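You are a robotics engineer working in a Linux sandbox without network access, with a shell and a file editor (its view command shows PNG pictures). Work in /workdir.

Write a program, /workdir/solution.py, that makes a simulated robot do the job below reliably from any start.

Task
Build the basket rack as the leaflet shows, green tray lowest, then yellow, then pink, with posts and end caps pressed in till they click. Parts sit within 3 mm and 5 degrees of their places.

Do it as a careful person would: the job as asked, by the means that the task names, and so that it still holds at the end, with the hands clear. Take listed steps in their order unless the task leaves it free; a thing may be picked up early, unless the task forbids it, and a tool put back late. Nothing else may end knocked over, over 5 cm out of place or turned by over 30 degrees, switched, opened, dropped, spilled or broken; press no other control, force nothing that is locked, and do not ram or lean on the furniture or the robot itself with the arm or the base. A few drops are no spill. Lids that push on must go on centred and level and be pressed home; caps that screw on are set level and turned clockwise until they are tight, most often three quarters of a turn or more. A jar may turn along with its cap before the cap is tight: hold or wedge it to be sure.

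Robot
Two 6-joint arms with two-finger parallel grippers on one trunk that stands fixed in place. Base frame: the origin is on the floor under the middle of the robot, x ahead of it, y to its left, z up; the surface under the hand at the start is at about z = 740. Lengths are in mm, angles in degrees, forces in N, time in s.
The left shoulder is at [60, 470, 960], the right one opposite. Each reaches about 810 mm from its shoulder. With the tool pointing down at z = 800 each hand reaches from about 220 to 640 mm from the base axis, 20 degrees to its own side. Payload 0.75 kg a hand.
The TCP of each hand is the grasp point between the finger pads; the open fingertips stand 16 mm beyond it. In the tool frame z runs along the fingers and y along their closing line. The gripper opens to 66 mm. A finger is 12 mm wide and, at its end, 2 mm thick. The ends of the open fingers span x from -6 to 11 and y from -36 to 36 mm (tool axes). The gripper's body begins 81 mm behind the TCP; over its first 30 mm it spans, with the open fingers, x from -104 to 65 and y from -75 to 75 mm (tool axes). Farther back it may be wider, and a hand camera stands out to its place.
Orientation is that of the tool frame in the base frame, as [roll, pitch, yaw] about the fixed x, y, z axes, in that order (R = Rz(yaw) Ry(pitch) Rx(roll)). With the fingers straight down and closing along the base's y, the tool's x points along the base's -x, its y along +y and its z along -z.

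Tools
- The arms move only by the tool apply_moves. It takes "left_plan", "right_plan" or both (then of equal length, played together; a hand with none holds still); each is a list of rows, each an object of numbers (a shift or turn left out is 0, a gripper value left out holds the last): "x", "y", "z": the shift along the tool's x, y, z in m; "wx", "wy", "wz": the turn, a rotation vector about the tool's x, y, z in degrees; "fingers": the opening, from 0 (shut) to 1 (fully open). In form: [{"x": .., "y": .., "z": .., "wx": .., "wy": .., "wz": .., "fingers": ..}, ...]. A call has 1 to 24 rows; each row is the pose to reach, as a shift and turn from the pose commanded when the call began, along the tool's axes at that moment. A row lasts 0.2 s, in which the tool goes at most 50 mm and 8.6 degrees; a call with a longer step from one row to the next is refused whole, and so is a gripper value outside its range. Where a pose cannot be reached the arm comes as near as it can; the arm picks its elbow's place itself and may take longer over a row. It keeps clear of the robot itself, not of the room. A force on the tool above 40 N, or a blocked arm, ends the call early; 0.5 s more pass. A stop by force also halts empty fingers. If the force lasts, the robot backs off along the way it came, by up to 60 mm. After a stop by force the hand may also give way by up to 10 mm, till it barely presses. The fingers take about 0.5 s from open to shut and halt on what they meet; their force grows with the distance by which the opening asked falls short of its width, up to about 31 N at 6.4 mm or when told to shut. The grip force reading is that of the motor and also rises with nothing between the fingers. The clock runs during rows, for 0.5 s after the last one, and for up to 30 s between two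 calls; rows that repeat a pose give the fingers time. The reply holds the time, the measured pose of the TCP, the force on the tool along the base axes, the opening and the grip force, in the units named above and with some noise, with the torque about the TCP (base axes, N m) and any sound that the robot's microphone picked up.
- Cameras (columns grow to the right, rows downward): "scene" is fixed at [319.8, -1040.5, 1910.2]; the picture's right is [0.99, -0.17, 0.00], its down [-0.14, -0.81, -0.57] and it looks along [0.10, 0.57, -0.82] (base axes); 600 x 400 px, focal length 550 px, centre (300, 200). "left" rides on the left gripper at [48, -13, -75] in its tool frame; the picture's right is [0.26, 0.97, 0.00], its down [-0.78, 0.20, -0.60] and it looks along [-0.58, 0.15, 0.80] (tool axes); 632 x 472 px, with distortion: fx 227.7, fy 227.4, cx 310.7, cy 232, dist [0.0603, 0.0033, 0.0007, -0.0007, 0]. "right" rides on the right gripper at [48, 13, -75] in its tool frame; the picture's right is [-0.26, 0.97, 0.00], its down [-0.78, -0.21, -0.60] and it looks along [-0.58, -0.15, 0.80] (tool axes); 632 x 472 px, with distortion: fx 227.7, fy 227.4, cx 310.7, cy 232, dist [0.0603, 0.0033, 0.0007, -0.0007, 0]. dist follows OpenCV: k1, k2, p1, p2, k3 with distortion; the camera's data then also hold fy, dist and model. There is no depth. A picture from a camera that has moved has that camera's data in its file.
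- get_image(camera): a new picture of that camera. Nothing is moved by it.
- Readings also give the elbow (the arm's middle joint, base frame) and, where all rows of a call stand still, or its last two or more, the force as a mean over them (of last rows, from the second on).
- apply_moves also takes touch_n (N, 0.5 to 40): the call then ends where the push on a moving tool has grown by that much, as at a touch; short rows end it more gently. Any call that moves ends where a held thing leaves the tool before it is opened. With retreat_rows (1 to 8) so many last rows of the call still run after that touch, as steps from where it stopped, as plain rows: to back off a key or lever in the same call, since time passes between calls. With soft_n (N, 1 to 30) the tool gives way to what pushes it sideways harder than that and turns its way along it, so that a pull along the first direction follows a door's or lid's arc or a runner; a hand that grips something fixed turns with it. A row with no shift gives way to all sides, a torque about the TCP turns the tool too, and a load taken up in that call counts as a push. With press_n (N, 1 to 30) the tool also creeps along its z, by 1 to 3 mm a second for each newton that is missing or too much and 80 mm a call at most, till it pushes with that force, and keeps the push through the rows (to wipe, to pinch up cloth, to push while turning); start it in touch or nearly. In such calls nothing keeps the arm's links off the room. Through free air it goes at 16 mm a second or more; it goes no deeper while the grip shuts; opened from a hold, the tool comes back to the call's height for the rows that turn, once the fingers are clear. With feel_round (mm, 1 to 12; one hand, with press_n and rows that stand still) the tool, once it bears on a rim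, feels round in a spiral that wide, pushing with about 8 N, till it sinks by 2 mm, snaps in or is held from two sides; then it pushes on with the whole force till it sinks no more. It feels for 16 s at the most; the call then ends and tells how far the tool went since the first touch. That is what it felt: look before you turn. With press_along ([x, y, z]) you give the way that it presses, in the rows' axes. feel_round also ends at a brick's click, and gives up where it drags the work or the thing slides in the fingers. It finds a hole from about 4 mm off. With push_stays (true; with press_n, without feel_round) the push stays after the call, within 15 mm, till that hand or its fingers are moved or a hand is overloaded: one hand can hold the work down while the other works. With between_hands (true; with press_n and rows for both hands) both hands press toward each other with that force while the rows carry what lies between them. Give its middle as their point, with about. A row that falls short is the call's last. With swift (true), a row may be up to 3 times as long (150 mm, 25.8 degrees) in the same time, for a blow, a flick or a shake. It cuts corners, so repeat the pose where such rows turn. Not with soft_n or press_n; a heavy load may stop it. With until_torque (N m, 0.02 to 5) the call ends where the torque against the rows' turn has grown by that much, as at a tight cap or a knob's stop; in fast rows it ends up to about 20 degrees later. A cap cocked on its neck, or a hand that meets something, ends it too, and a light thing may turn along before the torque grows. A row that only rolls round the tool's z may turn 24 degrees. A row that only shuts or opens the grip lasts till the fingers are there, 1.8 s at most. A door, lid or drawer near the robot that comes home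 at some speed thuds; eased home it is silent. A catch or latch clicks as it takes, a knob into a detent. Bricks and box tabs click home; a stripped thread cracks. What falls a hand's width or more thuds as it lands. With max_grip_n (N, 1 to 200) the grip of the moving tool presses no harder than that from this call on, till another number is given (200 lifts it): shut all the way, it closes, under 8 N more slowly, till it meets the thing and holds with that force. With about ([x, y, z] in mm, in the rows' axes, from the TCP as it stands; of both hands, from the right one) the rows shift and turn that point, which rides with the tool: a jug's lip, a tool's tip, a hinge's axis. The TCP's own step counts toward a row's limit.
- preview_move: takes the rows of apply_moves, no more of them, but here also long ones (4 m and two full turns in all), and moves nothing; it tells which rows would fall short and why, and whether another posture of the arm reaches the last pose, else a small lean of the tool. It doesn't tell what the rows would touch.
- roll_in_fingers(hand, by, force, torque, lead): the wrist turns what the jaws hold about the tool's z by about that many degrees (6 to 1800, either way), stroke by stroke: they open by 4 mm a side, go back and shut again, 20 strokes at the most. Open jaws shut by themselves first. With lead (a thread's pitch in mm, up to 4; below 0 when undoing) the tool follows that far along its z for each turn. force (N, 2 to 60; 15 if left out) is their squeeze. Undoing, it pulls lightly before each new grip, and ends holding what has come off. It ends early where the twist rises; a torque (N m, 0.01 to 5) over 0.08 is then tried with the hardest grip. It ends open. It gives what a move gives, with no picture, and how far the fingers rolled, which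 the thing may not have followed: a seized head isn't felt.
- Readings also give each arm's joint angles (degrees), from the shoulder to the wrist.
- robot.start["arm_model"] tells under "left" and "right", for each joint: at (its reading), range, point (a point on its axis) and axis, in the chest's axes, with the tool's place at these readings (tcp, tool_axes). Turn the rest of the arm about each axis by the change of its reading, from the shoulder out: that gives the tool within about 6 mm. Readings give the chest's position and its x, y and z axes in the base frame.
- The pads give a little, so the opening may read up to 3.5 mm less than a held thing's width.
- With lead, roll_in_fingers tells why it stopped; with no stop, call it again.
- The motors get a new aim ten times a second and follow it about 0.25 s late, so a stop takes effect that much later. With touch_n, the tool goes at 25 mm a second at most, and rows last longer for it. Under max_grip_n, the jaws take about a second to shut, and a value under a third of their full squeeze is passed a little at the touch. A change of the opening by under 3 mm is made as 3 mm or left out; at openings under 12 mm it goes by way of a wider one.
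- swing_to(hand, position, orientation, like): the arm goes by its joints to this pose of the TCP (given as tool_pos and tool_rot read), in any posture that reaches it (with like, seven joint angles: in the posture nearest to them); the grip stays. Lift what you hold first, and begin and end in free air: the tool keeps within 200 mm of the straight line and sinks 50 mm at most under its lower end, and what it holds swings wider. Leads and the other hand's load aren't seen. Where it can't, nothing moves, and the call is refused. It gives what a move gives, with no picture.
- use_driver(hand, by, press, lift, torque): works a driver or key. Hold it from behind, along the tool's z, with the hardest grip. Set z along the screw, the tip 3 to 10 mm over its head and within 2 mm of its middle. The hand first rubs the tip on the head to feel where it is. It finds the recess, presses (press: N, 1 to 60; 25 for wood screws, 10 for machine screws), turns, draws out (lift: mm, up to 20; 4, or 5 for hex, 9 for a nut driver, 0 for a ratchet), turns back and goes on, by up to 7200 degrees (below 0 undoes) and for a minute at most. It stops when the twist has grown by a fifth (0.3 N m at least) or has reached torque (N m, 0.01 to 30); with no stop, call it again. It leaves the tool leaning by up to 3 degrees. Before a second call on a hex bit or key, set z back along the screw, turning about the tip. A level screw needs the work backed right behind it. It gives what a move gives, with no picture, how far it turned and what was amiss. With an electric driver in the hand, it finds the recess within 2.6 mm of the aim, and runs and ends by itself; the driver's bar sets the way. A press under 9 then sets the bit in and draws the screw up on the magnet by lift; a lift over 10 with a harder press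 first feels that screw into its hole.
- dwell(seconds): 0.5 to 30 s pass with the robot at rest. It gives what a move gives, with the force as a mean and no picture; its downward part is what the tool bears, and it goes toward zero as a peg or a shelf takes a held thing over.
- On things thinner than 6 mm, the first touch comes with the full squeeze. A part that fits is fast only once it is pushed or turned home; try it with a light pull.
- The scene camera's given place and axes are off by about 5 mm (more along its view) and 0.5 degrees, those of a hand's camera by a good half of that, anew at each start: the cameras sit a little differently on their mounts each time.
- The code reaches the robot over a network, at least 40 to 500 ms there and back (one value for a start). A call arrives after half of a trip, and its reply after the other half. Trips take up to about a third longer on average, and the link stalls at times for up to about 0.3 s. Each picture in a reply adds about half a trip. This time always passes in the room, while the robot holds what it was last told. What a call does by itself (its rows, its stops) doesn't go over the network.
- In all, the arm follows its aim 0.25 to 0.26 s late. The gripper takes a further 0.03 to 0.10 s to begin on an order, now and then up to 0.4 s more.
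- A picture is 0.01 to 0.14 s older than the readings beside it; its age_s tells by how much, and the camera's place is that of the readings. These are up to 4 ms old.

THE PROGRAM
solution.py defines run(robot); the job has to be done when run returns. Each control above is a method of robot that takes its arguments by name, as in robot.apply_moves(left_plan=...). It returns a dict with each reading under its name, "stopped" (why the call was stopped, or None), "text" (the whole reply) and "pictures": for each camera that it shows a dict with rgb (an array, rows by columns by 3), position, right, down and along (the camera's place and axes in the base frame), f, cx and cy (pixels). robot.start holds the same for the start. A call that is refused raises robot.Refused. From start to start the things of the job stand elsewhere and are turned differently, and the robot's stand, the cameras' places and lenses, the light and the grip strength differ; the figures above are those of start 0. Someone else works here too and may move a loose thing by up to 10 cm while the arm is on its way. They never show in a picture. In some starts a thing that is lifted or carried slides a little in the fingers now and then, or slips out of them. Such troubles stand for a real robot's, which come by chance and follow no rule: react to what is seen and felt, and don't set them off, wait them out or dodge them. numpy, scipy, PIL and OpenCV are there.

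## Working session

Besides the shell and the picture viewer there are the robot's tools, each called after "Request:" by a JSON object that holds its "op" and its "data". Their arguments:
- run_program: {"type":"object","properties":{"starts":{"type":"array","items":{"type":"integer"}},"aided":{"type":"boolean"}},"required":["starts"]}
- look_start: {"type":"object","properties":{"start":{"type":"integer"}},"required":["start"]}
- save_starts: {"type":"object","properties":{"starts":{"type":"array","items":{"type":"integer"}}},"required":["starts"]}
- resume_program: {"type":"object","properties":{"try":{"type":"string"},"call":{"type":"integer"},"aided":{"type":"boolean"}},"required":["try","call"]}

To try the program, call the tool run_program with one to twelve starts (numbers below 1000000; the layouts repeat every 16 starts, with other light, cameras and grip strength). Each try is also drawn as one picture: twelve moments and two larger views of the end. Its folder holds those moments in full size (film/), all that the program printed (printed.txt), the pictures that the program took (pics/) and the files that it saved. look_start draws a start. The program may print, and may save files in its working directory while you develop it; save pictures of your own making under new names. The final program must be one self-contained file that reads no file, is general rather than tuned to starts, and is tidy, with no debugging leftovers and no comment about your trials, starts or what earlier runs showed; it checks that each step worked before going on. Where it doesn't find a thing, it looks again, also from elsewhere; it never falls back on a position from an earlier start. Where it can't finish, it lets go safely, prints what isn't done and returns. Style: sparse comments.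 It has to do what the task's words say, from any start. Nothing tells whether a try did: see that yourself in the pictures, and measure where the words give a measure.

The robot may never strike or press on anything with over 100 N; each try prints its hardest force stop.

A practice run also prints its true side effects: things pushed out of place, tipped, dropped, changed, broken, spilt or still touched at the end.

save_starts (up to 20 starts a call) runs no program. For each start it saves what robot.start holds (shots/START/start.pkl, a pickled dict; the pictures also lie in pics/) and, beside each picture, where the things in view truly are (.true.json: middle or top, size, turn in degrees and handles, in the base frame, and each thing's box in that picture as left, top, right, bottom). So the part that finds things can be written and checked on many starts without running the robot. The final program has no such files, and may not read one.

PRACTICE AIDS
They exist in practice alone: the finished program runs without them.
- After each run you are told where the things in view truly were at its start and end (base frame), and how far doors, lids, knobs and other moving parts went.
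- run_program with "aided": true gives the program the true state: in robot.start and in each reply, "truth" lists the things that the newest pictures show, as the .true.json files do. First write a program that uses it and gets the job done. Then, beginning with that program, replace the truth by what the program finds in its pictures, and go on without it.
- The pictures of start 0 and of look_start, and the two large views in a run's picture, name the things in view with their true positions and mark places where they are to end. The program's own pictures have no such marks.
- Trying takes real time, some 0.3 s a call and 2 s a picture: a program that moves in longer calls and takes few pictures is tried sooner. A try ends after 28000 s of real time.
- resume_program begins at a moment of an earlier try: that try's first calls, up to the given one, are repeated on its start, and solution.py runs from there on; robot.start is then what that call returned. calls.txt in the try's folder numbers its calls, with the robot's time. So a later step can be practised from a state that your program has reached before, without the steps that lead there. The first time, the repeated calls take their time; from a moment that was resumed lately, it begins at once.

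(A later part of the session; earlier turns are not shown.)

```bash
cd /workdir; cat dev/find.py dev/plan.py
```

```text
'# Maps of the table'
MAPX,MAPY=np.meshgrid(np.arange(200,1000,2.),np.arange(-880,560,2.),indexing='ij')
def top_map(views,z,names,X=MAPX,Y=MAPY,behind_trays=False):
    """The named colours as the views show them on the plane at height z, and how well each cell was seen."""
    S=0; W=0; P=np.stack([X,Y,0*X+z],-1).astype(np.float32); ch=[KINDS.index(n) for n in names]
    for v in views:
        d=P-v.p.astype(np.float32); c=d@v.R.astype(np.float32); u=v.pix(c).astype(np.float32); r=np.linalg.norm(d,axis=2)
        shown=v.open*(v.kinds[...,:3].max(2)<128) if behind_trays else v.open
        w=cv2.remap(shown,u[...,0],u[...,1],cv2.INTER_NEAREST)*(c[...,2]>30)*ramp(-d[...,2]/r,.4,.8)*(200/r)**2
        S=S+cv2.remap(np.ascontiguousarray(v.kinds[...,ch]),u[...,0],u[...,1],cv2.INTER_LINEAR).reshape(*X.shape,-1)*w[...,None]/255; W=W+w
    return np.moveaxis(S/(W[...,None]+.02),-1,0).astype(np.float32),W

def box(a,b,du=0): return lambda u,v:(abs(u-du)<=a)&(abs(v)<=b)
def disc(r): return lambda u,v:np.hypot(u,v)<=r
def match(M,inner,outer,size,angles=(0,),against=1,step=2):
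    """How well a shape fits at each cell of a map, and at which turn."""
    X,Y=np.meshgrid(*[np.arange(-(size//step),size//step+1)*step]*2,indexing='ij'); S=[]
    for t in np.radians(angles):
        u,v=X*np.cos(t)+Y*np.sin(t),Y*np.cos(t)-X*np.sin(t); i=inner(u,v); o=outer(u,v)&~i
        S.append(cv2.filter2D(M,-1,(i/i.sum()-against*o/o.sum()).astype(np.float32),borderType=cv2.BORDER_CONSTANT))
    return np.max(S,0),np.asarray(angles)[np.argmax(S,0)]
def peak(S,A,X,Y):
    k=np.unravel_index(S.argmax(),S.shape); return S[k],np.array([X[k],Y[k],A[k]],float)
def rough_tray(views,colour,z=TABLE):
    X,Y=MAPX[::2,::2],MAPY[::2,::2]; M=top_map(views,z+18,[colour],X,Y)[0][0]
    return peak(*match(M,box(138,86),box(156,104),190,np.arange(0,180,4),.7,4),X,Y)
def furniture(views):
    """The table's near, right and left edges, the leaflet's foot and the two holders."""
    (wood,white),W=top_map(views,TABLE+2,['wood','white']); x,y=MAPX[:,0],MAPY[0]
    step=lambda f:np.convolve(f,np.r_[np.ones(10),-np.ones(10)],'same')[10:-10]
    near=x[10:][step(wood[x<450][:,abs(y+150)<400].mean(1)).argmax()]; s=step(wood[(x>near+10)&(x<near+150)].mean(0)); y=y[10:-10]
    edges=near,y[y<-500][s[y<-500].argmax()],y[y>200][s[y>200].argmin()]
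    white=white*(MAPX>near+200)
    score,leaflet=peak(*match(white[::2,::2],box(6,210,6),box(14,222,-2),226,np.arange(-40,41,2),1,4),MAPX[::2,::2],MAPY[::2,::2])
    tan=top_map(views,TABLE+24,['tan'])[0][0]*(MAPX>near)*(MAPY>edges[1])*(MAPY<edges[2]); holders=[]
    bar=lambda u,v:box(100,17)(u,v)&(np.hypot(u%55-27.5,v)>12)
    S,A=match(tan,bar,box(110,27),116,np.arange(80,101,1))
    for _ in range(2):
        s,t=peak(S,A,MAPX,MAPY); holders.append(t); S[box(215,60)(*local(t,MAPX,MAPY))]=0
    return edges,leaflet if score>.4 else None,holders
def seen_in(views,c,n=5):
    """The views that show a point best."""
    out=[]
    for v in views:
        d=(c-v.p)@v.R; u=np.round(v.pix(d)).astype(int)
        if d[2]>30 and ((u>12)&(u<v.size-12)).all() and v.open[u[1],u[0]]: out.append((np.linalg.norm(d)**2/(v.p[2]-c[2]+1e-6),len(out),v))
    return [v for d,_,v in sorted(out) if d>0][:n]
class Part:
    """A post or a cap; good tells how well its pose fits the pictures."""
    def __init__(s,kind,o,a,good=1,vague=False):
        s.kind,s.o,s.a,s.good,s.vague=kind,np.array(o,float),unit(a),good,vague; s.shape,s.long=(POST,85.1) if kind=='post' else (CAP,21.)
    @property
    def c(s): return s.o+s.a*s.long/2
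    def refit(s,views,sig=(3,3,1),tilt=3,reach=(6,4,3,2),floor=0):
        V=seen_in(views,s.c+s.a*s.long*.3*(s.a[2]>.7))
        if not V: return Part(s.kind,s.o,s.a,0)
        if s.kind=='post' and s.a[2]>.7: floor=s.o[2]+28
        f=fit_round(s.shape,s.o,s.a,[(v,v.p,v.R) for v in V],sig,tilt,s.long/2,reach,floor)
        return Part(s.kind,f['o'],f['a'],f['good'])
    def settle(s,views,wide=False,trust=0):
        """The best fit of a lying post, either way round, from starts along and beside it."""
        starts=[s.a*d+np.cross(s.a,UP)*e for d in ((0,7,-7,14,-14) if wide else (0,7,-7)) for e in ((0,9,-9) if wide else (0,))]
        return max((Part(s.kind,p.o+d,p.a).refit(views,(3,3,1.5),3+3*wide) for p in (s,s.turned()) for d in starts),key=lambda p:p.good+trust*(p.a@s.a>0))
    def tumble(s,views,trust=0):
        """The best fit of a cap among all the ways in which it can rest."""
        away=unit((s.c-views[-1].p)*[1,1,0]); axes=[UP,-UP]+[Rz(az)@Ry(-22*(az%30>0))[:,0] for az in range(0,360,15)]
        rough=[Part('cap',s.c+away*d-a*10.5,a).refit(views,(3,3,1.5),8,(6,4,3)) for a in axes for d in (0,4,-4)]
        fits=[p.refit(views,(1,1,1),8,(3,2,2)) for p in sorted(rough,key=lambda p:-p.good)[:12]]
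        return max([s]+fits,key=lambda p:p.good+trust*(p.a@s.a>.9)+.03*(p is s)).level()
    def level(s):
        a=UP*np.sign(s.a[2])
        return Part('cap',s.c-a*s.long/2,a,s.good) if s.kind=='cap' and abs(s.a[2])>.85 else s
    def turned(s): return Part(s.kind,s.o+s.a*s.long,-s.a,s.good)
    def covers(s,X,Y,r):
        t=np.clip((X-s.c[0])*s.a[0]+(Y-s.c[1])*s.a[1],-s.long/2+6,s.long/2-6); return np.hypot(X-s.c[0]-t*s.a[0],Y-s.c[1]-t*s.a[1])<r
def best_fit(starts,views,enough=.75):
    """The best of the fits from these starts; the first is taken if it is good enough."""
    first=starts[0].refit(views,(3,3,1.5),3)
    if first.good>enough: return first
    return max([first]+[p.refit(views,(4,4,4),10).refit(views,(2,2,2),5,(3,2)) for p in starts[1:]],key=lambda p:p.good-.05*(p is not first))
def find_parts(views,free,upright,z,tumbled):
    """Posts and caps on a floor at height z; if tumbled, also in the poses that a fall leaves them in."""
    i,j=np.nonzero(free); part=np.s_[max(0,i.min()-30):i.max()+30,max(0,j.min()-30):j.max()+30]; X,Y,free,upright=(M[part] for M in (MAPX,MAPY,free,upright)); parts=[]
    pale=top_map(views,z+87,['pale'],X,Y)[0][0]; low=top_map(views,z+60,['pale'],X,Y)[0][0]
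    S,A=match(pale,disc(9),lambda u,v:(np.hypot(u,v)>13)&disc(19)(u,v),20,against=.7); S*=free*upright*ramp(cv2.blur(low,(5,5)),.15,.4)
    while S.max()>.55:
        s,t=peak(S,A,X,Y); S[np.hypot(X-t[0],Y-t[1])<18]=0; p=Part('post',[t[0],t[1],z+3],UP).refit(views,(3,3,2),1)
        if s+p.good>1.25 and p.good>.45: parts.append(p)
    if tumbled:
        for v in views:
            for p in parts: v.hide(p.shape,p.o,p.a)
    white=top_map(views,z+11,['white'],X,Y,tumbled and z==TABLE)[0][0]
    S,A=match(white,box(41,8),lambda u,v:box(50,17)(u,v)&~box(44,12)(u,v),54,np.arange(0,180,5),.6); S*=free
    while S.max()>.5-.15*tumbled:
        s,t=peak(S,A,X,Y); S[np.hypot(X-t[0],Y-t[1])<12]=0
        if white[box(41,8)(*local(t,X,Y))].mean()<.7-.2*tumbled: continue
        axes=[Rz(t[2])@Ry(slope)[:,0] for slope in (0,14,-14,28,-28)[:5 if tumbled else 1]]
        p=best_fit([Part('post',np.r_[t[:2],z+10.5+40*abs(a[2])]-42.5*a,a) for a in axes],views)
        p=p.settle(views)
        if p.good>.3+.1*tumbled: parts.append(p); white[p.covers(X,Y,13)]=0; S[p.covers(X,Y,17)]=0
    S,A=match(white,disc(9),lambda u,v:(np.hypot(u,v)>14)&disc(20)(u,v),20); S*=free
    while S.max()>.5:
        s,t=peak(S,A,X,Y); S[np.hypot(X-t[0],Y-t[1])<18]=0
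        p=Part('cap',[t[0],t[1],z],UP).refit(views,(3,3,1.5),3)
        if tumbled: p=p.tumble(views,.05)
        if s+p.good>1.1 and p.good>.5*tumbled: parts.append(p)
    return parts
'# Room, grips and paths'
def block(lo,hi,step):
    G=np.stack(np.meshgrid(*[np.linspace(a,b,int((b-a)/step)+2) for a,b in zip(lo,hi)]),-1).reshape(-1,len(lo))
    return G[((G==lo)|(G==hi)).any(1)]
def finger_points():
    Z=[17.5,14,10,6,2,-3,-9,-16,-24,-33,-44,-55]; at=[-55,-40,-20,0,17.5]; P=[]
    for z in Z:
        x0,x1,t=(np.interp(z,at,f) for f in ([-28,-22,-14,-6.5,-1.5],[27,23,17,11,7.5],[26,23,18,10,2]))
        P+=[[x,y,z] for x in np.linspace(x0,x1,3 if z<8 else 2) for y in (0,t)]
    return np.array(P)
JAW=finger_points(); TIPS=np.array([[-1.5,0,17.5],[7.5,0,17.5]])
def tube(r,zs,n=10): return np.array([[r*np.cos(t),r*np.sin(t),z] for z in zs for t in np.arange(n)*2*np.pi/n])
BODY={h:np.vstack([block([-27,-75,-100],[20,75,-73],18),block([-20,-50,-73],[20,50,-58],20),block([30,0,-98],[66,26,-72],16)*[1,s,1],
                   block([-110,-21,-135],[-45,21,-83],20),tube(38,range(-120,-250,-20))]) for h,s in (('right',1),('left',-1))}
def jaws(w): J=JAW+[0,w/2,0]; return np.vstack([J,J*[1,-1,1]])
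TRAY=[([0,0,4.5],[122,72,4.5])]+[b for s in (-1,1) for b in (([0,80*s,13],[90,8,13]),([131*s,0,22],[9,88,22]),([114*s,76,22],[26,12,22]),([114*s,-76,22],[26,12,22]))]
TRAY_SKIN=np.array([[u,v,z] for z in (0,22,44) for u in np.linspace(-140,140,21) for v in np.linspace(-88,88,13) if z==0 or abs(u)==140 or abs(v)==88])
TRAY_SKIN[(np.abs(TRAY_SKIN[:,:2])==[140,88]).all(1),:2]*=[.97,.955]
SOCKETS=np.array([[u,v,44] for u in (-126.2,126.2) for v in (-73.9,73.9)]); TIER=110.3; FEET=SOCKETS*[1,1,0]
def slab(p,R,c,half,give=0): return p+R@c,R,half,False,give
def rod(c,a,r,long): return c,frame(a),[r,1e3,long/2],True,0
def solid_of(part): return rod(part.c,part.a,10.5 if part.kind=='post' else 11,part.long)
def skin_of(kind,o,a): return o+tube(10.5,np.linspace(0,85,8) if kind=='post' else (0,10,20),6)@frame(a).T
class Room:
    """Boxes and cylinders that the hand has to keep clear of."""
    def __init__(s,solids): s.c,s.R,s.half,s.round,s.give=[np.array(t) for t in zip(*solids)]; s.size=np.abs(s.R*np.where(s.half>500,s.half[:,:1],s.half)[:,None]).sum(2)
    def gap(s,P,most=20):
        k=((s.c+s.size+most>P.min(0))&(s.c-s.size-most<P.max(0))).all(1)
        if not k.any(): return most
        q=np.abs((P-s.c[k,None])@s.R[k]); r=s.round[k]; q[r,:,0]=np.hypot(q[r,:,0],q[r,:,1]); q-=s.half[k,None]
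        d=np.sqrt((np.maximum(q,0)**2).sum(2))+np.minimum(q.max(2),0)
        return min(most,(d.min(1)+s.give[k]).min())
    def hand(s,h,p,R,w,load=None,fingers=True):
        """Least clearance of the hand and its load; the body needs 5 mm more than the fingers."""
        B=BODY[h]@R.T+p; g=min(s.gap(B,25),B[:,2].min()-TABLE)-5
        if fingers and g>-5: g=min(g,s.gap(jaws(w)@R.T+p))
        if load is not None and g>-5: g=min(g,s.gap(load@R.T+p))
        return g
    def posture(s,arm,q,w,load=None):
        """Least clearance of the whole arm, and the height of its lowest point."""
        p,R=fkx(arm.h,q,arm.x); low=(jaws(w) if load is None else np.vstack([jaws(w),load]))@R[2]
        return np.array([min(s.hand(arm.h,p,R,w,load),s.gap(forearm(arm.h,q),55)-35),low.min()+p[2]])
def forearm(h,q):
    return SH[h]+(Ry(q[1]+A1)[:,2]*L1+np.arange(0,L2+1,30)[:,None]*Ry(q[1]+q[2])[:,2])@Rz(q[0]).T
def arm_solids(arm,q):
    p,R=fkx(arm.h,q,arm.x); F=forearm(arm.h,q)
    return [rod(p-R[:,2]*20,R[:,2],56,76),rod(p-R[:,2]*130,R[:,2],80,145),slab(p,R,[-20,0,-105],[90,25,35]),rod(F.mean(0),unit(F[-1]-F[0]),45,360)]
def raised(arm,q,dz):
    p,R=fkx(arm.h,q,arm.x)
    for pull in (0,.3,.6,1):
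        t=arm.solve(p+UP*dz-Rz(q[0])[:,0]*dz*pull,R)
        if t is not None and np.abs(t-q).max()<60: return t
def route(arm,room,start,goal,w,load=None):
    """Joint path that keeps clear and high, save where it leaves the start and nears the goal."""
    ends=[(fk(arm.h,q)[0],room.posture(arm,q,w,load)-[1.5,4]) for q in (start,goal)]; known={}
    def clear(a,b):
        key=a.tobytes()+b.tobytes()
        if key not in known:
            n=int(max(np.abs(b-a)*[1,1,.8,.4,.4,.4])/2)+1
            known[key]=all((room.posture(arm,q,w,load)>=np.min([[16,TABLE+100]]+[g+.2*np.linalg.norm(fk(arm.h,q)[0]-p) for p,g in ends],0)).all()
                           for q in (a+(b-a)*i/n for i in range(1,n+1)))
        return known[key]
    ups=[[[]]+[[t] for t in (raised(arm,q,dz) for dz in (50,110,190)) if t is not None] for q in (start,goal)]
    drawn=[np.array([q[0],-25,85,0,100,q[5]]) for q in (start,goal)]; dice=np.random.default_rng(0)
    for _ in range(4):
        ways=[[start]+a+mid+b+[goal] for a in ups[0] for b in ups[1] for mid in ([],[np.mean(drawn,0)],drawn)]
        for way in sorted(ways,key=lambda way:np.linalg.norm(np.diff(way,axis=0)*[1,1,1,.4,.4,.2],axis=1).sum()):
            if all(clear(a,b) for a,b in zip(way,way[1:])): return way[1:]
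        for up,q in zip(ups,(start,goal)):
            aside=(q+dice.normal(0,1,6)*[10,10,12,15,15,15]-[0,12,0,0,0,0] for _ in range(60))
            up+=[[t] for t in aside if within(t,6) and t[2]<155 and t[4]>11 and (clear(q,t) if q is start else clear(t,q))][:3]
def squeeze(gap): return np.inf if gap<-1.5 else .05*max(0,8-gap)**2
def hold_R(a,r,lean,flip):
    """Tool axes for a round part with axis a, gripped from the side opposite r; lean 0 is from its top."""
    c,s=np.cos(np.radians(lean)),np.sin(np.radians(lean)); z=r*s-a*c; x=(a*s+r*c)*(1 if flip else -1)
    return np.array([x,[z[1]*x[2]-z[2]*x[1],z[2]*x[0]-z[0]*x[2],z[0]*x[1]-z[1]*x[0]],z]).T
def grip_pose(part,g):
    a=UP if part.kind=='cap' and not g['rise'] else part.a
    r=unit(g['r']-a*(g['r']@a)); R=hold_R(a,r,g['lean'],g['flip']); at=part.c+(g['along']-part.long/2)*a
    if part.kind=='cap': p=at+r*(1 if g['rise'] else g['deep'])-R@TIPS[(TIPS@R.T@a).argmin()]
    elif abs(part.a[2])>.7 and part.kind=='post': p=at-R@[3,0,3]
    else:
        p=at-R@[3,0,8]; p=p+r*(g['deep']-((p+TIPS@R.T-at)@r).max())
    return p+R[:,1]*g.get('aside',0),R
def grip_styles(part):
    """Ways to hold a part, each with the variants that clutter may call for."""
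    up,down=part.a[2]>.7,part.a[2]<-.7; ways=[]
    if part.kind=='cap': ways=[(abs(lean-45)/20+4*(not up and not down),lean,8.75 if up else 5,1 if up else 2) for lean in (25,35,45,55,62)]
    elif up: ways=[(abs(lean-45)/20,lean,68 if lean<50 else 60,0) for lean in (25,35,45,55,62)]
    elif down: ways=[(0,130,17,0),(0,140,17,0)]
    for (cost,lean,along,deep),flip,az in product(ways,(0,1),range(0,360,15)):
        yield cost+2*flip,dict(r=Rz(az)[:,0],lean=lean,flip=flip,along=along,deep=deep,rise=False),[(0,34,0),(.5,27,0)]
    if up or down: return
    for lean in (50,60,68,90,112,128):
        for flip in (0,1):
            for side,deep in ((0,8.5),(0,5.5),(10,6.5),(-10,6.5),(18,4.7),(-18,4.7)):
                for along in ((58,44,70,30) if part.kind=='post' else (8.75,)):
                    cost=2*flip+abs(lean-57)/25+(8.5-deep)*.3+abs(side)/25+abs(along-58)/15*(part.kind=='post')
                    yield cost,dict(r=rv(side*part.a)@-UP,lean=lean,flip=flip,along=along,deep=deep,rise=True),[(0,34,0),(.4,26,0),(1,26,3),(1,26,-3)]
def way_in(g,p,R):
    """Where the hand looks from, and where it starts its last approach."""
    back=-unit(g['r']) if g['rise'] else -R[:,2]
    return p+back*38+UP*(25 if g['rise'] else 35)-unit(R[:,2]*[1,1,0]+1e-9)*15,p+back*38
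def try_grip(arm,room,part,g,variants):
    p,R=grip_pose(part,g); look,pre=way_in(g,p,R); Q=[arm.solve(t,R) for t in (p,pre,look,p+UP*45)]
    if any(q is None for q in Q) or np.ptp(Q,axis=0).max()>45: return None
    best=None
    for extra,w,aside in variants:
        if best and extra>=best[0]: break
        t=p+R[:,1]*aside
        if g['rise'] and (jaws(w)@R[2]).min()+t[2]<part.c[2]-9.6: continue
        gap=room.hand(arm.h,t,R,w)
        for s in (t+(pre-p)*.3,pre,look):
            if gap>-1.5: gap=min(gap,room.hand(arm.h,s,R,w))
        cost=extra+squeeze(gap)
        if cost<(best[0] if best else np.inf): best=cost,dict(g,w=w,aside=aside,gap=gap,q=Q[2])
    return best and (best[0]+max(map(strain,Q[:2]))+arm.regret(p,R),best[1])
def held_as(part,g):
    """The part's pose in the tool frame. A cap on its side that is taken like a ball may turn any way in the fingers."""
    p,R=grip_pose(part,dict(g,aside=0)); vague=not g['rise'] and abs(part.a[2])<=.7; a=UP if vague else part.a
    return Part(part.kind,R.T@(part.c-a*part.long/2-p),R.T@a,vague=vague)
def turns(held,a):
    """Tool axes that point a held part along a, all the way round it."""
    R=frame(a)@frame(held.a).T
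    return [rv(a*t)@R for t in range(0,360,10)]
def seat_way(held,H,R):
    p=H-R@held.o; back=unit(R[:,2]*[1,1,0]+1e-9)
    return p-UP*SPIGOT,p+UP*14,p+UP*45-back*55,p-R[:,2]*38+UP*8
def blindness(arm,held):
    """Cost of a grip that hides the socket from the hand's camera."""
    p,R=arm.eye(); d=held.o-held.a*5-p; c=d@R; steep=-unit(d)@held.a
    return np.inf if steep<.1 else 2*ramp(abs(c[1])/c[2],.8,.92)+3*ramp(steep,.35,.1)+(held.a[0]>0)
def plan_seat(arm,room,held,H,limit=np.inf):
    out=[]
    for R in turns(held,UP):
        way=seat_way(held,H,R); q=arm.solve(way[0],R)
        if q is None: continue
        Q=[q]+[arm.solve(p,R) for p in way[1:]]
        if any(t is None for t in Q) or np.ptp(Q,axis=0).max()>60: continue
        out.append((strain(q)+strain(Q[1])*.5+strain(Q[2])*.3+arm.regret(way[0],R),len(out),R,way,Q[2]))
    best=limit,None,None
    for cost,_,R,way,q in sorted(out):
        if cost>=best[0]: break
        gap=room.hand(arm.h,way[0],R,32,fingers=held.kind=='post')
        for p in way[2:]:
            if gap>-1.5: gap=min(gap,room.hand(arm.h,p,R,32))
        if cost+squeeze(gap-3)<best[0]: best=cost+squeeze(gap-3),R,q
    return best
def plan_grip(arm,room,part,then=None,limit=np.inf):
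    """Cheapest grip on a part, counting what then(held) asks for the way on."""
    best=limit,None; later={}
    for cost,g,variants in sorted(grip_styles(part),key=lambda t:t[0]):
        if cost>=best[0]: break
        key=g['lean'],g['flip'],g['along'],g['deep']
        if cost+later.get(key,0)>=best[0]: continue
        found=try_grip(arm,room,part,g,variants)
        if not found: continue
        if key not in later: later[key]=then(held_as(part,g)) if then else 0
        if cost+found[0]+later[key]<best[0]: best=cost+found[0]+later[key],dict(found[1],variants=variants)
    return best
def push_points(part):
    """Directions in which a lying part can be pushed, each with the place to push on."""
    if part.kind=='cap': return [(Rz(t)[:,0],part.c-Rz(t)[:,0]*11) for t in range(0,360,20)]
    a=unit(part.a*[1,1,0]); b=np.cross(UP,a)
    return [(Rz(t)@d,part.c-d*42.5+b*e) for d in (a,-a) for e in (0,7,-7) for t in (0,12,-12)]+[(d,part.c-d*10.5+a*e) for d in (b,-b) for e in (0,25,-25)]
def push_way(R,at,stroke):
    J=jaws(0)@R.T; tip=(TIPS@R.T).mean(0); d=unit(stroke); low=J[J[:,2]<J[:,2].min()+15]
    p=at-tip-d*(((low-tip)@d).max()+6); p[2]=at[2]-5.5-J[:,2].min()
    return [p-R[:,2]*45+UP*20,p-R[:,2]*20,p,p+stroke+d*6,p+stroke-R[:,2]*45]
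LOCK=31
class RimGrip:
    """A grip on a tray's rim, as the tray's pose in the tool frame. To lift, the tilted fingers lock against a short wall; to drag, they only pinch."""
    def __init__(s,side,lean,tilt,along=0):
        drag=tilt<LOCK; deep=11 if drag else 33
        edge=np.array([along,-82.5,26] if side%180 else [along,-134.7+2*drag,44.2])
        T=Rz(side+90); X=rv([tilt,0,0]); R=X@toolR(180 if lean>0 else 0,abs(lean)); t=-X[:,2]
        p=edge-R@[3,0,0]; p=p+R[:,2]*(deep-((p+TIPS@R.T-edge)@t).max())/(R[:,2]@t)
        s.p,s.R,s.drag,s.pivot,s.w=-R.T@p,(T@R).T,drag,T@edge,27 if drag else 30
    def tool(s,p,R): Rt=R@s.R.T; return p-Rt@s.p,Rt
    def tray(s,p,R): return p+R@s.p,R@s.R
    def adjust(s,tool,tray):
        p,R=tool
        if np.linalg.norm(to_rv(s.R.T@R.T@tray[1]))>9: raise Fault('the tray has slid in the fingers')
        s.p,s.R=R.T@(tray[0]-p),R.T@tray[1]
    def skin(s): return TRAY_SKIN@s.R.T+s.p
def rim_way(grip,pose):
    p,R=grip.tool(*pose); return [p,p-R[:,2]*22,p-R[:,2]*48,p-R[:,2]*48+UP*35],R
def rim_cost(arm,room,grip,pose):
    """Cost of coming to a tray's rim or leaving it."""
    way,R=rim_way(grip,pose); Q=[arm.solve(t,R) for t in way]
    if any(q is None for q in Q) or np.ptp(Q,axis=0).max()>50: return np.inf
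    return squeeze(min(room.hand(arm.h,t,R,grip.w) for t in way))+max(map(strain,Q[:2]))+arm.regret(way[0],R)
def haul(arm,room,grip,start,goal,lifts=(25,4,60,120)):
    """Cost and joint path that take a held tray, kept level, from start to goal."""
    skin=grip.skin(); a,b=plan_of(*start),plan_of(*goal); b[2]=a[2]+(b[2]-a[2]+180)%360-180; best=np.inf,None
    low=max(start[0][2],goal[0][2]); heights=[low+1] if grip.drag else [max(low+dz,TABLE+40) for dz in lifts]
    for i,z in enumerate(heights):
        for pull in (0,-20,20,-50,50) if grip.drag else (0,50,110,-50):
            extra=.3*i+abs(pull)/100
            if extra>=best[0]: continue
            corners=[flat(t,z) for t in (a,(a+b)/2-[pull,0,0],b)]
            legs=[arm.trace([grip.tool(*t) for t in leg],20) for leg in ([start,corners[0]],corners,[corners[2],goal])]
            if any(leg is None for leg in legs): continue
            across,down=([room.posture(arm,q,12,skin)[0] for q in leg[1:]] for leg in legs[1:])
            Q=legs[0]+legs[1][1:]+legs[2][1:]; cost=extra+squeeze(min(min(across)-8*(not grip.drag),*down))+.5*max(map(strain,Q))
            if cost<best[0]: best=cost,Q
    return best
```

```bash
cd /workdir; cat dev/world.py
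```

```text
'# What to do next'
COLOURS=('green','yellow','pink'); DECK=slab(np.zeros(3),np.eye(3),[-100,0,700],[264,720,136],-10)
def rect_gap(t,P,half=(140,88)):
    u,v=local(t,P[...,0],P[...,1]); return np.hypot(np.maximum(abs(u)-half[0],0),np.maximum(abs(v)-half[1],0))
def rect_edge(t,half=(140,88)): return block([-half[0],-half[1]],half,15)@Rz(t[2])[:2,:2].T+t[:2]
def over(x,a,scale): return max(0,(x-a)/scale)**2
def spans(P): return np.array([np.hypot(*(P[...,:2]-SH[h][:2]).T) for h in SH])
class World:
    """What is known of the things on the table, and the choice of the next move."""
    def __init__(s,arms):
        s.arms=arms; s.trays={}; s.loose=[]; s.seated=set(); s.top=0; s.holders=[]; s.leaflet=None; s.edges=None; s.site=None
    @property
    def rack(s): return plan_of(*s.trays[COLOURS[s.top]])
    @property
    def kind(s): return 'cap' if s.top==2 else 'post'
    def socket(s,k): p,R=s.trays[COLOURS[s.top]]; return p+R@SOCKETS[k]
    def fitted(s): return [Part('cap' if n==2 else 'post',s.trays[COLOURS[n]][0]+s.trays[COLOURS[n]][1]@SOCKETS[k]-UP*SPIGOT,UP) for n,k in s.seated]
    def vacant(s): return [k for k in range(4) if (s.top,k) not in s.seated]
    def lodger(s,k): return next((p for p in s.loose if p.a[2]>.9 and np.linalg.norm(p.o-s.socket(k))<12),None)
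    def place_tray(s,colour,p,R):
        n=COLOURS.index(colour); s.trays[colour]=p,R
        if n<=s.top:
            for i in range(s.top+1):
                if i!=n: s.trays[COLOURS[i]]=flat(plan_of(p,R),p[2]+(i-n)*TIER)
    def room(s,skip=(),tiers=0,extra=()):
        """The things in the way; with tiers, as they will be when the rack has so many trays and their posts."""
        S=[DECK,*extra]+[slab(*flat(t),[0,0,12],[100,17,12]) for t in s.holders]+[slab(*flat(t),[0,0,1],[115,17,1]) for t in s.holders]
        if s.leaflet is not None:
            p,R=flat(s.leaflet); S+=[slab(p,R@Ry(26),[20,0,148],[20,212,152],-8),slab(p,R,[130,0,60],[75,212,60],-8)]
        trays,seated=s.trays,s.seated
        if tiers: trays={**trays,**{COLOURS[n]:flat(s.site,TABLE+n*TIER) for n in range(tiers)}}; seated=[(n,k) for n in range(min(tiers,2)) for k in range(4)]
        S+=[slab(p,R,c,half) for colour,(p,R) in trays.items() if colour not in skip for c,half in TRAY]
        for n,k in seated:
            p,R=trays[COLOURS[n]]; S.append(solid_of(Part('cap' if n==2 else 'post',p+R@SOCKETS[k]-UP*SPIGOT,UP)))
        S+=[solid_of(p) for p in s.loose if p not in skip and not (tiers>1 and p.kind=='post' and (p.a[2]>.7 or COLOURS[2] in skip))]
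        return Room(S)
    def fixed_gap(s,t):
        """Room between a tray at t and the holders, the leaflet and the table's edges."""
        E=rect_edge(t); near,right,left=s.edges
        gaps=[rect_gap(h,E,(115,17)).min() for h in s.holders]+[E[:,0].min()-near,near+680-E[:,0].max(),E[:,1].min()-right+8,left-E[:,1].max()+8]
        if s.leaflet is not None: gaps.append(rect_gap(s.leaflet+np.r_[Rz(s.leaflet[2])[:2,0]*100,0],E,(100,212)).min()-8)
        return min(gaps)
    def part_gap(s,t,part): return rect_gap(t,part.o+part.a*np.linspace(0,part.long,5)[:,None]).min()-11
    def tray_gap(s,t,other): return rect_gap(t,np.vstack([rect_edge(other),other[:2]])).min()
    def site_cost(s,t):
        p,R=flat(t); rims=spans(p+np.array([[-135,0,0],[135,0,0]])@R.T).min(1)
        cost=sum(over(d,680,25) for d in spans(p+SOCKETS@R.T).min(0))+sum(over(d,630,30) for d in rims)+over(-s.fixed_gap(t),-45,25)+over(t[1]+450,s.edges[2],10)
        cost+=sum(2.5*(g<8)+.4*(g<45) for g in (s.part_gap(t,part) for part in s.loose))
        return cost+sum(2*(s.tray_gap(t,plan_of(*s.trays[c]))<15) for c in COLOURS[1:])
    def choose_site(s):
        sites=[np.array([x,y,-90.]) for x in np.arange(460,700,10) for y in np.arange(-160,120,10)]
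        best=min((t for t in sites if s.fixed_gap(t)>12),key=s.site_cost,default=s.rack)
        s.site=best if s.site_cost(best)+2<s.site_cost(s.rack) else s.rack
    def plan_fetch(s,parts,sockets):
        """Cheapest way to take one of the parts straight to one of the sockets: cost, arm, part, grip."""
        ranks=sorted((p for p in s.loose if p.kind==s.kind),key=lambda p:p.c[1]); best=12,None; room=s.room(); seats={}
        def onward(arm,held):
            key=arm.h,held.o.round().tobytes(),held.a.round(2).tobytes()
            if key not in seats: seats[key]=s.plan_socket(arm,held,sockets,room)[0]
            return seats[key]
        for part in parts:
            for arm in s.arms:
                leftish=(ranks.index(part)+.5)/len(ranks); bias=2*(1-leftish if arm.h=='left' else leftish)
                if np.hypot(*(part.c-SH[arm.h])[:2])>790: continue
                cost,g=plan_grip(arm,s.room([part]),part,lambda held:onward(arm,held),best[0]-bias)
                if g: best=cost+bias,(arm,part,g)
        return best[1]
    def plan_socket(s,arm,held,sockets,room):
        for k in sockets:
            if not held.vague and np.hypot(*(s.socket(k)-SH[arm.h])[:2])<790:
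                cost,R,q=plan_seat(arm,room,held,s.socket(k))
                if R is not None: return cost+blindness(arm,held),(k,R,q)
        return np.inf,None
    def far_first(s):
        return sorted(s.vacant(),key=lambda k:-spans(s.socket(k)).min())
    def hemmed_in(s):
        """Parts that no hand could take once the rack stands."""
        return [p for p in s.loose if s.part_gap(s.site,p)<130 and not any(plan_grip(arm,s.room([p],3),p,limit=5)[1] for arm in s.arms)]
    def plan_lay(s,arm,held,taker,skip=()):
        """A clear spot to lay a held part down where the arm taker, if any, can take it well: cost, tool pose, part."""
        near,right,left=s.edges; room=s.room(skip); later=s.room(skip,3); spots=[]
        for x in np.arange(near+50,near+400,15):
            for y in np.arange(right+80,left-60,20):
                c=np.array([x,y,TABLE+11]); far=max(np.hypot(*(c-SH[a.h])[:2]) for a in (arm,taker or arm)); close=np.hypot(*(c-SH[arm.h])[:2])
                gap=min(room.gap(c[None],80),rect_gap(s.site,c)-50,x-near)
                if far<680 and gap>28: spots.append((over(far,480,100)+over(-close,-380,80)+over(-gap,-80,30),len(spots),c))
        best=np.inf,None; down=np.cross(held.a,[0,1,0]); down=unit(down*np.sign(down[2]))
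        for cost,_,c in sorted(spots)[:40]:
            if cost>=best[0]: break
            if held.kind=='cap' and held.a[2]<0: ways=[(R,Part('cap',c-UP*11,UP)) for R in turns(held,UP)[::2]]
            else:
                axes=[Rz(az)[:,0] for az in range(0,360,20)]; own=np.column_stack([held.a,down,np.cross(held.a,down)])
                ways=[(np.column_stack([a,-UP,np.cross(a,-UP)])@own.T,Part(held.kind,c-a*held.long/2,a)) for a in axes]
            for R,part in ways:
                p=part.o-R@held.o; p[2]=max(p[2],TABLE+1.5-(jaws(21)@R[2]).min()); Q=[arm.solve(t,R) for t in (p,p+UP*60)]
                if any(q is None for q in Q) or np.ptp(Q,axis=0).max()>45: continue
                skin=skin_of(part.kind,part.o,part.a); gap=min(room.gap(skin,40),skin[:,0].min()-near)
                total=cost+strain(Q[0])+arm.regret(p,R)+squeeze(gap-14)+squeeze(room.hand(arm.h,p,R,34)-4)
                if total<best[0] and not taker: best=total,(p,R,part)
                elif total<best[0]:
                    more,g=plan_grip(taker,later,part,limit=min(4,best[0]-total))
                    if g: best=total+more,(p,R,part)
        return best
    def plan_relay(s,parts,taker=None):
        """Cheapest way to lay one of the parts down in a better place: arm, part, grip, taker."""
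        best=20,None
        for part in parts:
            for arm in s.arms:
                to=taker or arm; lays={}
                def onward(held):
                    key=round(np.degrees(np.arccos(held.a[2]))),held.a[0]>0
                    if key not in lays: lays[key]=s.plan_lay(arm,held,to,[part])[0]
                    return lays[key]
                if np.hypot(*(part.c-SH[arm.h])[:2])>790: continue
                cost,g=plan_grip(arm,s.room([part]),part,onward,best[0])
                if g: best=cost,(arm,part,g,to)
        return best[1]
    def plan_nudge(s,parts):
        """Cheapest push with shut fingers that gets one of the parts out of a corner: arm, part, tool pose, stroke."""
        near,right,left=s.edges; whole=s.room(); pushes=[]
        for part in parts:
            if part.kind=='post' and abs(part.a[2])>.7: continue
            room=s.room([part]); skin=skin_of(part.kind,part.o,part.a)*[1,1,0]+UP*(part.c[2]+3)
            space=lambda c:sum(room.gap(c+tube(r,[6],16))>0 for r in range(14,50,5))
            for d,at in push_points(part):
                for stroke in range(15,140,15):
                    x,y,_=part.c+d*(stroke+60)
                    if room.gap(skin+d*stroke)<min(0,room.gap(skin))-2 or x<near or not right<y<left or spans(part.c+d*stroke).min()>700: break
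                    gain=space(part.c+d*stroke)
                    if gain>space(part.c)+1: pushes.append((stroke/70+.7*(8-gain),len(pushes),part,room,d*stroke,at))
        best=np.inf,None; turns=[toolR(az,lean,roll) for az in range(0,360,30) for lean in (5,25,43,56) for roll in (0,60,-60,120,-120)]
        for cost,_,part,room,stroke,at in sorted(pushes):
            if cost>=best[0]: break
            for arm,R in product(s.arms,turns):
                way=push_way(R,at,stroke)
                if arm.solve(way[2],R) is None or whole.hand(arm.h,way[2],R,0)<-1.5: continue
                Q=[arm.solve(p,R) for p in way]
                if any(q is None for q in Q) or np.ptp(Q,axis=0).max()>50: continue
                gap=min([whole.hand(arm.h,p,R,0) for p in way[:3]]+[room.hand(arm.h,p,R,0) for p in [*np.linspace(way[2],way[3],7),way[4]]])
                total=cost+squeeze(gap)+max(map(strain,Q))+arm.regret(way[2],R)
                if total<best[0]: best=total,(arm,part,way,R)
        return best[1]
    def perch(s,colour): return flat(s.site,TABLE+COLOURS.index(colour)*TIER+32)
    def plan_carry(s,colour,goal,start=None,room=None,limit=12):
        """Cheapest way to take a tray to a goal: cost, (arm, grip, goal)."""
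        start=start or s.trays[colour]; room=room or s.room([colour]); best=limit,None
        grips=[(1+.4*(abs(lean)>20),RimGrip(side,lean,LOCK)) for side in (0,180) for lean in (20,-20,35,-35)]
        if max(start[0][2],goal[0][2])<TABLE+5:
            grips+=[(.3+abs(along)/100+abs(lean)/100,RimGrip(side,lean,8,along)) for side in (0,90,180,270) for lean in (5,-5,30,-30) for along in (0,40,-40)]
            grips+=[(1.5+abs(along)/100,RimGrip(side,lean,28,along)) for side in (90,270) for lean in (5,-5) for along in (0,40,-40)]
        options=[]
        for arm in s.arms:
            for extra,grip in grips:
                for end in (goal,(goal[0],goal[1]@Rz(180))):
                    turn=np.linalg.norm(to_rv(start[1].T@end[1]))
                    if turn<(100 if grip.drag else 150): options.append((extra+turn/90,len(options),arm,grip,end))
        for cost,_,arm,grip,end in sorted(options):
            for pose in (start,end):
                if cost<best[0]: cost+=rim_cost(arm,room,grip,pose)
            if cost<best[0]: cost+=haul(arm,room,grip,start,end)[0]
            if cost<best[0]: best=cost,(arm,grip,end)
        return best
    def plan_shift(s,colour,avoid=()):
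        """A move of a tray to a clear place from which it can be lifted onto the rack."""
        now=plan_of(*s.trays[colour]); others=[plan_of(*s.trays[c]) for c in COLOURS if c!=colour]+[s.site]; goals=[]
        square=now[2]-(now[2]+180)%180+90
        for yaw in {now[2],square,(now[2]+square)/2}:
            for dx in range(-240,121,15):
                for dy in range(-240,241,15):
                    t=np.array([now[0]+dx,now[1]+dy,yaw]); p,R=flat(t); rim=spans(p+np.array([[-135,0,0],[135,0,0]])@R.T).min()
                    cost=np.hypot(dx,dy)/150+abs(yaw-square)/60+over(rim,560,40)+over(-rim,-400,40)
                    if cost>8 or np.hypot(dx,dy)<30: continue
                    gap=min(s.fixed_gap(t),*(s.tray_gap(t,o)-4 for o in others))
                    if gap>2: gap=min([gap]+[s.part_gap(t,part) for part in s.loose])
                    if gap>2: goals.append((cost+over(-gap,-35,16),len(goals),t))
        best=np.inf,None; tried=[]; later=s.room([colour],COLOURS.index(colour))
        for cost,_,t in sorted(goals):
            if cost+2>=best[0] or len(tried)>14: break
            if any(np.abs(t-o).max()<25 for o in tried): continue
            tried.append(t); then,onward=s.plan_carry(colour,s.perch(colour),flat(t),later)
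            first,move=s.plan_carry(colour,flat(t)) if onward else (0,None)
            if move and cost+first+then<best[0]: best=cost+first+then,move
        return best[1]
    def next_move(s):
        """The next thing to do, as the name of a Job method and its arguments."""
        if s.top==0 and not s.seated:
            if s.site is None: s.choose_site()
            if np.hypot(*(s.site-s.rack)[:2])>15:
                for colour in COLOURS[1:]:
                    if s.tray_gap(s.site,plan_of(*s.trays[colour]))<10:
                        move=s.plan_shift(colour)
                        if move: return 'take_tray',colour,*move
                move=s.plan_relay([p for p in s.loose if s.part_gap(s.site,p)<6])
                if move: return 'relay',*move
                move=s.plan_carry('green',flat(s.site))[1]
                if move: return 'take_tray','green',*move
        s.site=s.rack; order=s.far_first(); parts=[p for p in s.loose if p.kind==s.kind]; urgent=s.hemmed_in() if s.top<2 else []
        first=[p for p in urgent if p in parts]
        def rescue():
            move=s.plan_relay(urgent)
            if move: return 'relay',*move
            move=s.plan_nudge([p for p in urgent if s.part_gap(s.site,p)<12])
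            return move and ('nudge',*move)
        for k in order:
            move=s.lodger(k) and s.plan_fetch([s.lodger(k)],[k])
            if move: return 'fetch',*move,k
        for k in order:
            move=s.plan_fetch(first,[k])
            if not move and len(order)-order.index(k)<=2:
                saving=rescue()
                if saving: return saving
            move=move or s.plan_fetch(parts,[k])
            if move: return 'fetch',*move,k
            taker=min(s.arms,key=lambda a:np.linalg.norm(s.socket(k)-SH[a.h])); move=s.plan_relay(parts,taker)
            if move: return 'relay',*move
        if order: move=s.plan_nudge(parts); return move and ('nudge',*move)
        saving=rescue()
        if saving: return saving
        colour=COLOURS[s.top+1]; move=s.plan_carry(colour,s.perch(colour))[1] or s.plan_shift(colour)
        return move and ('take_tray',colour,*move)
```

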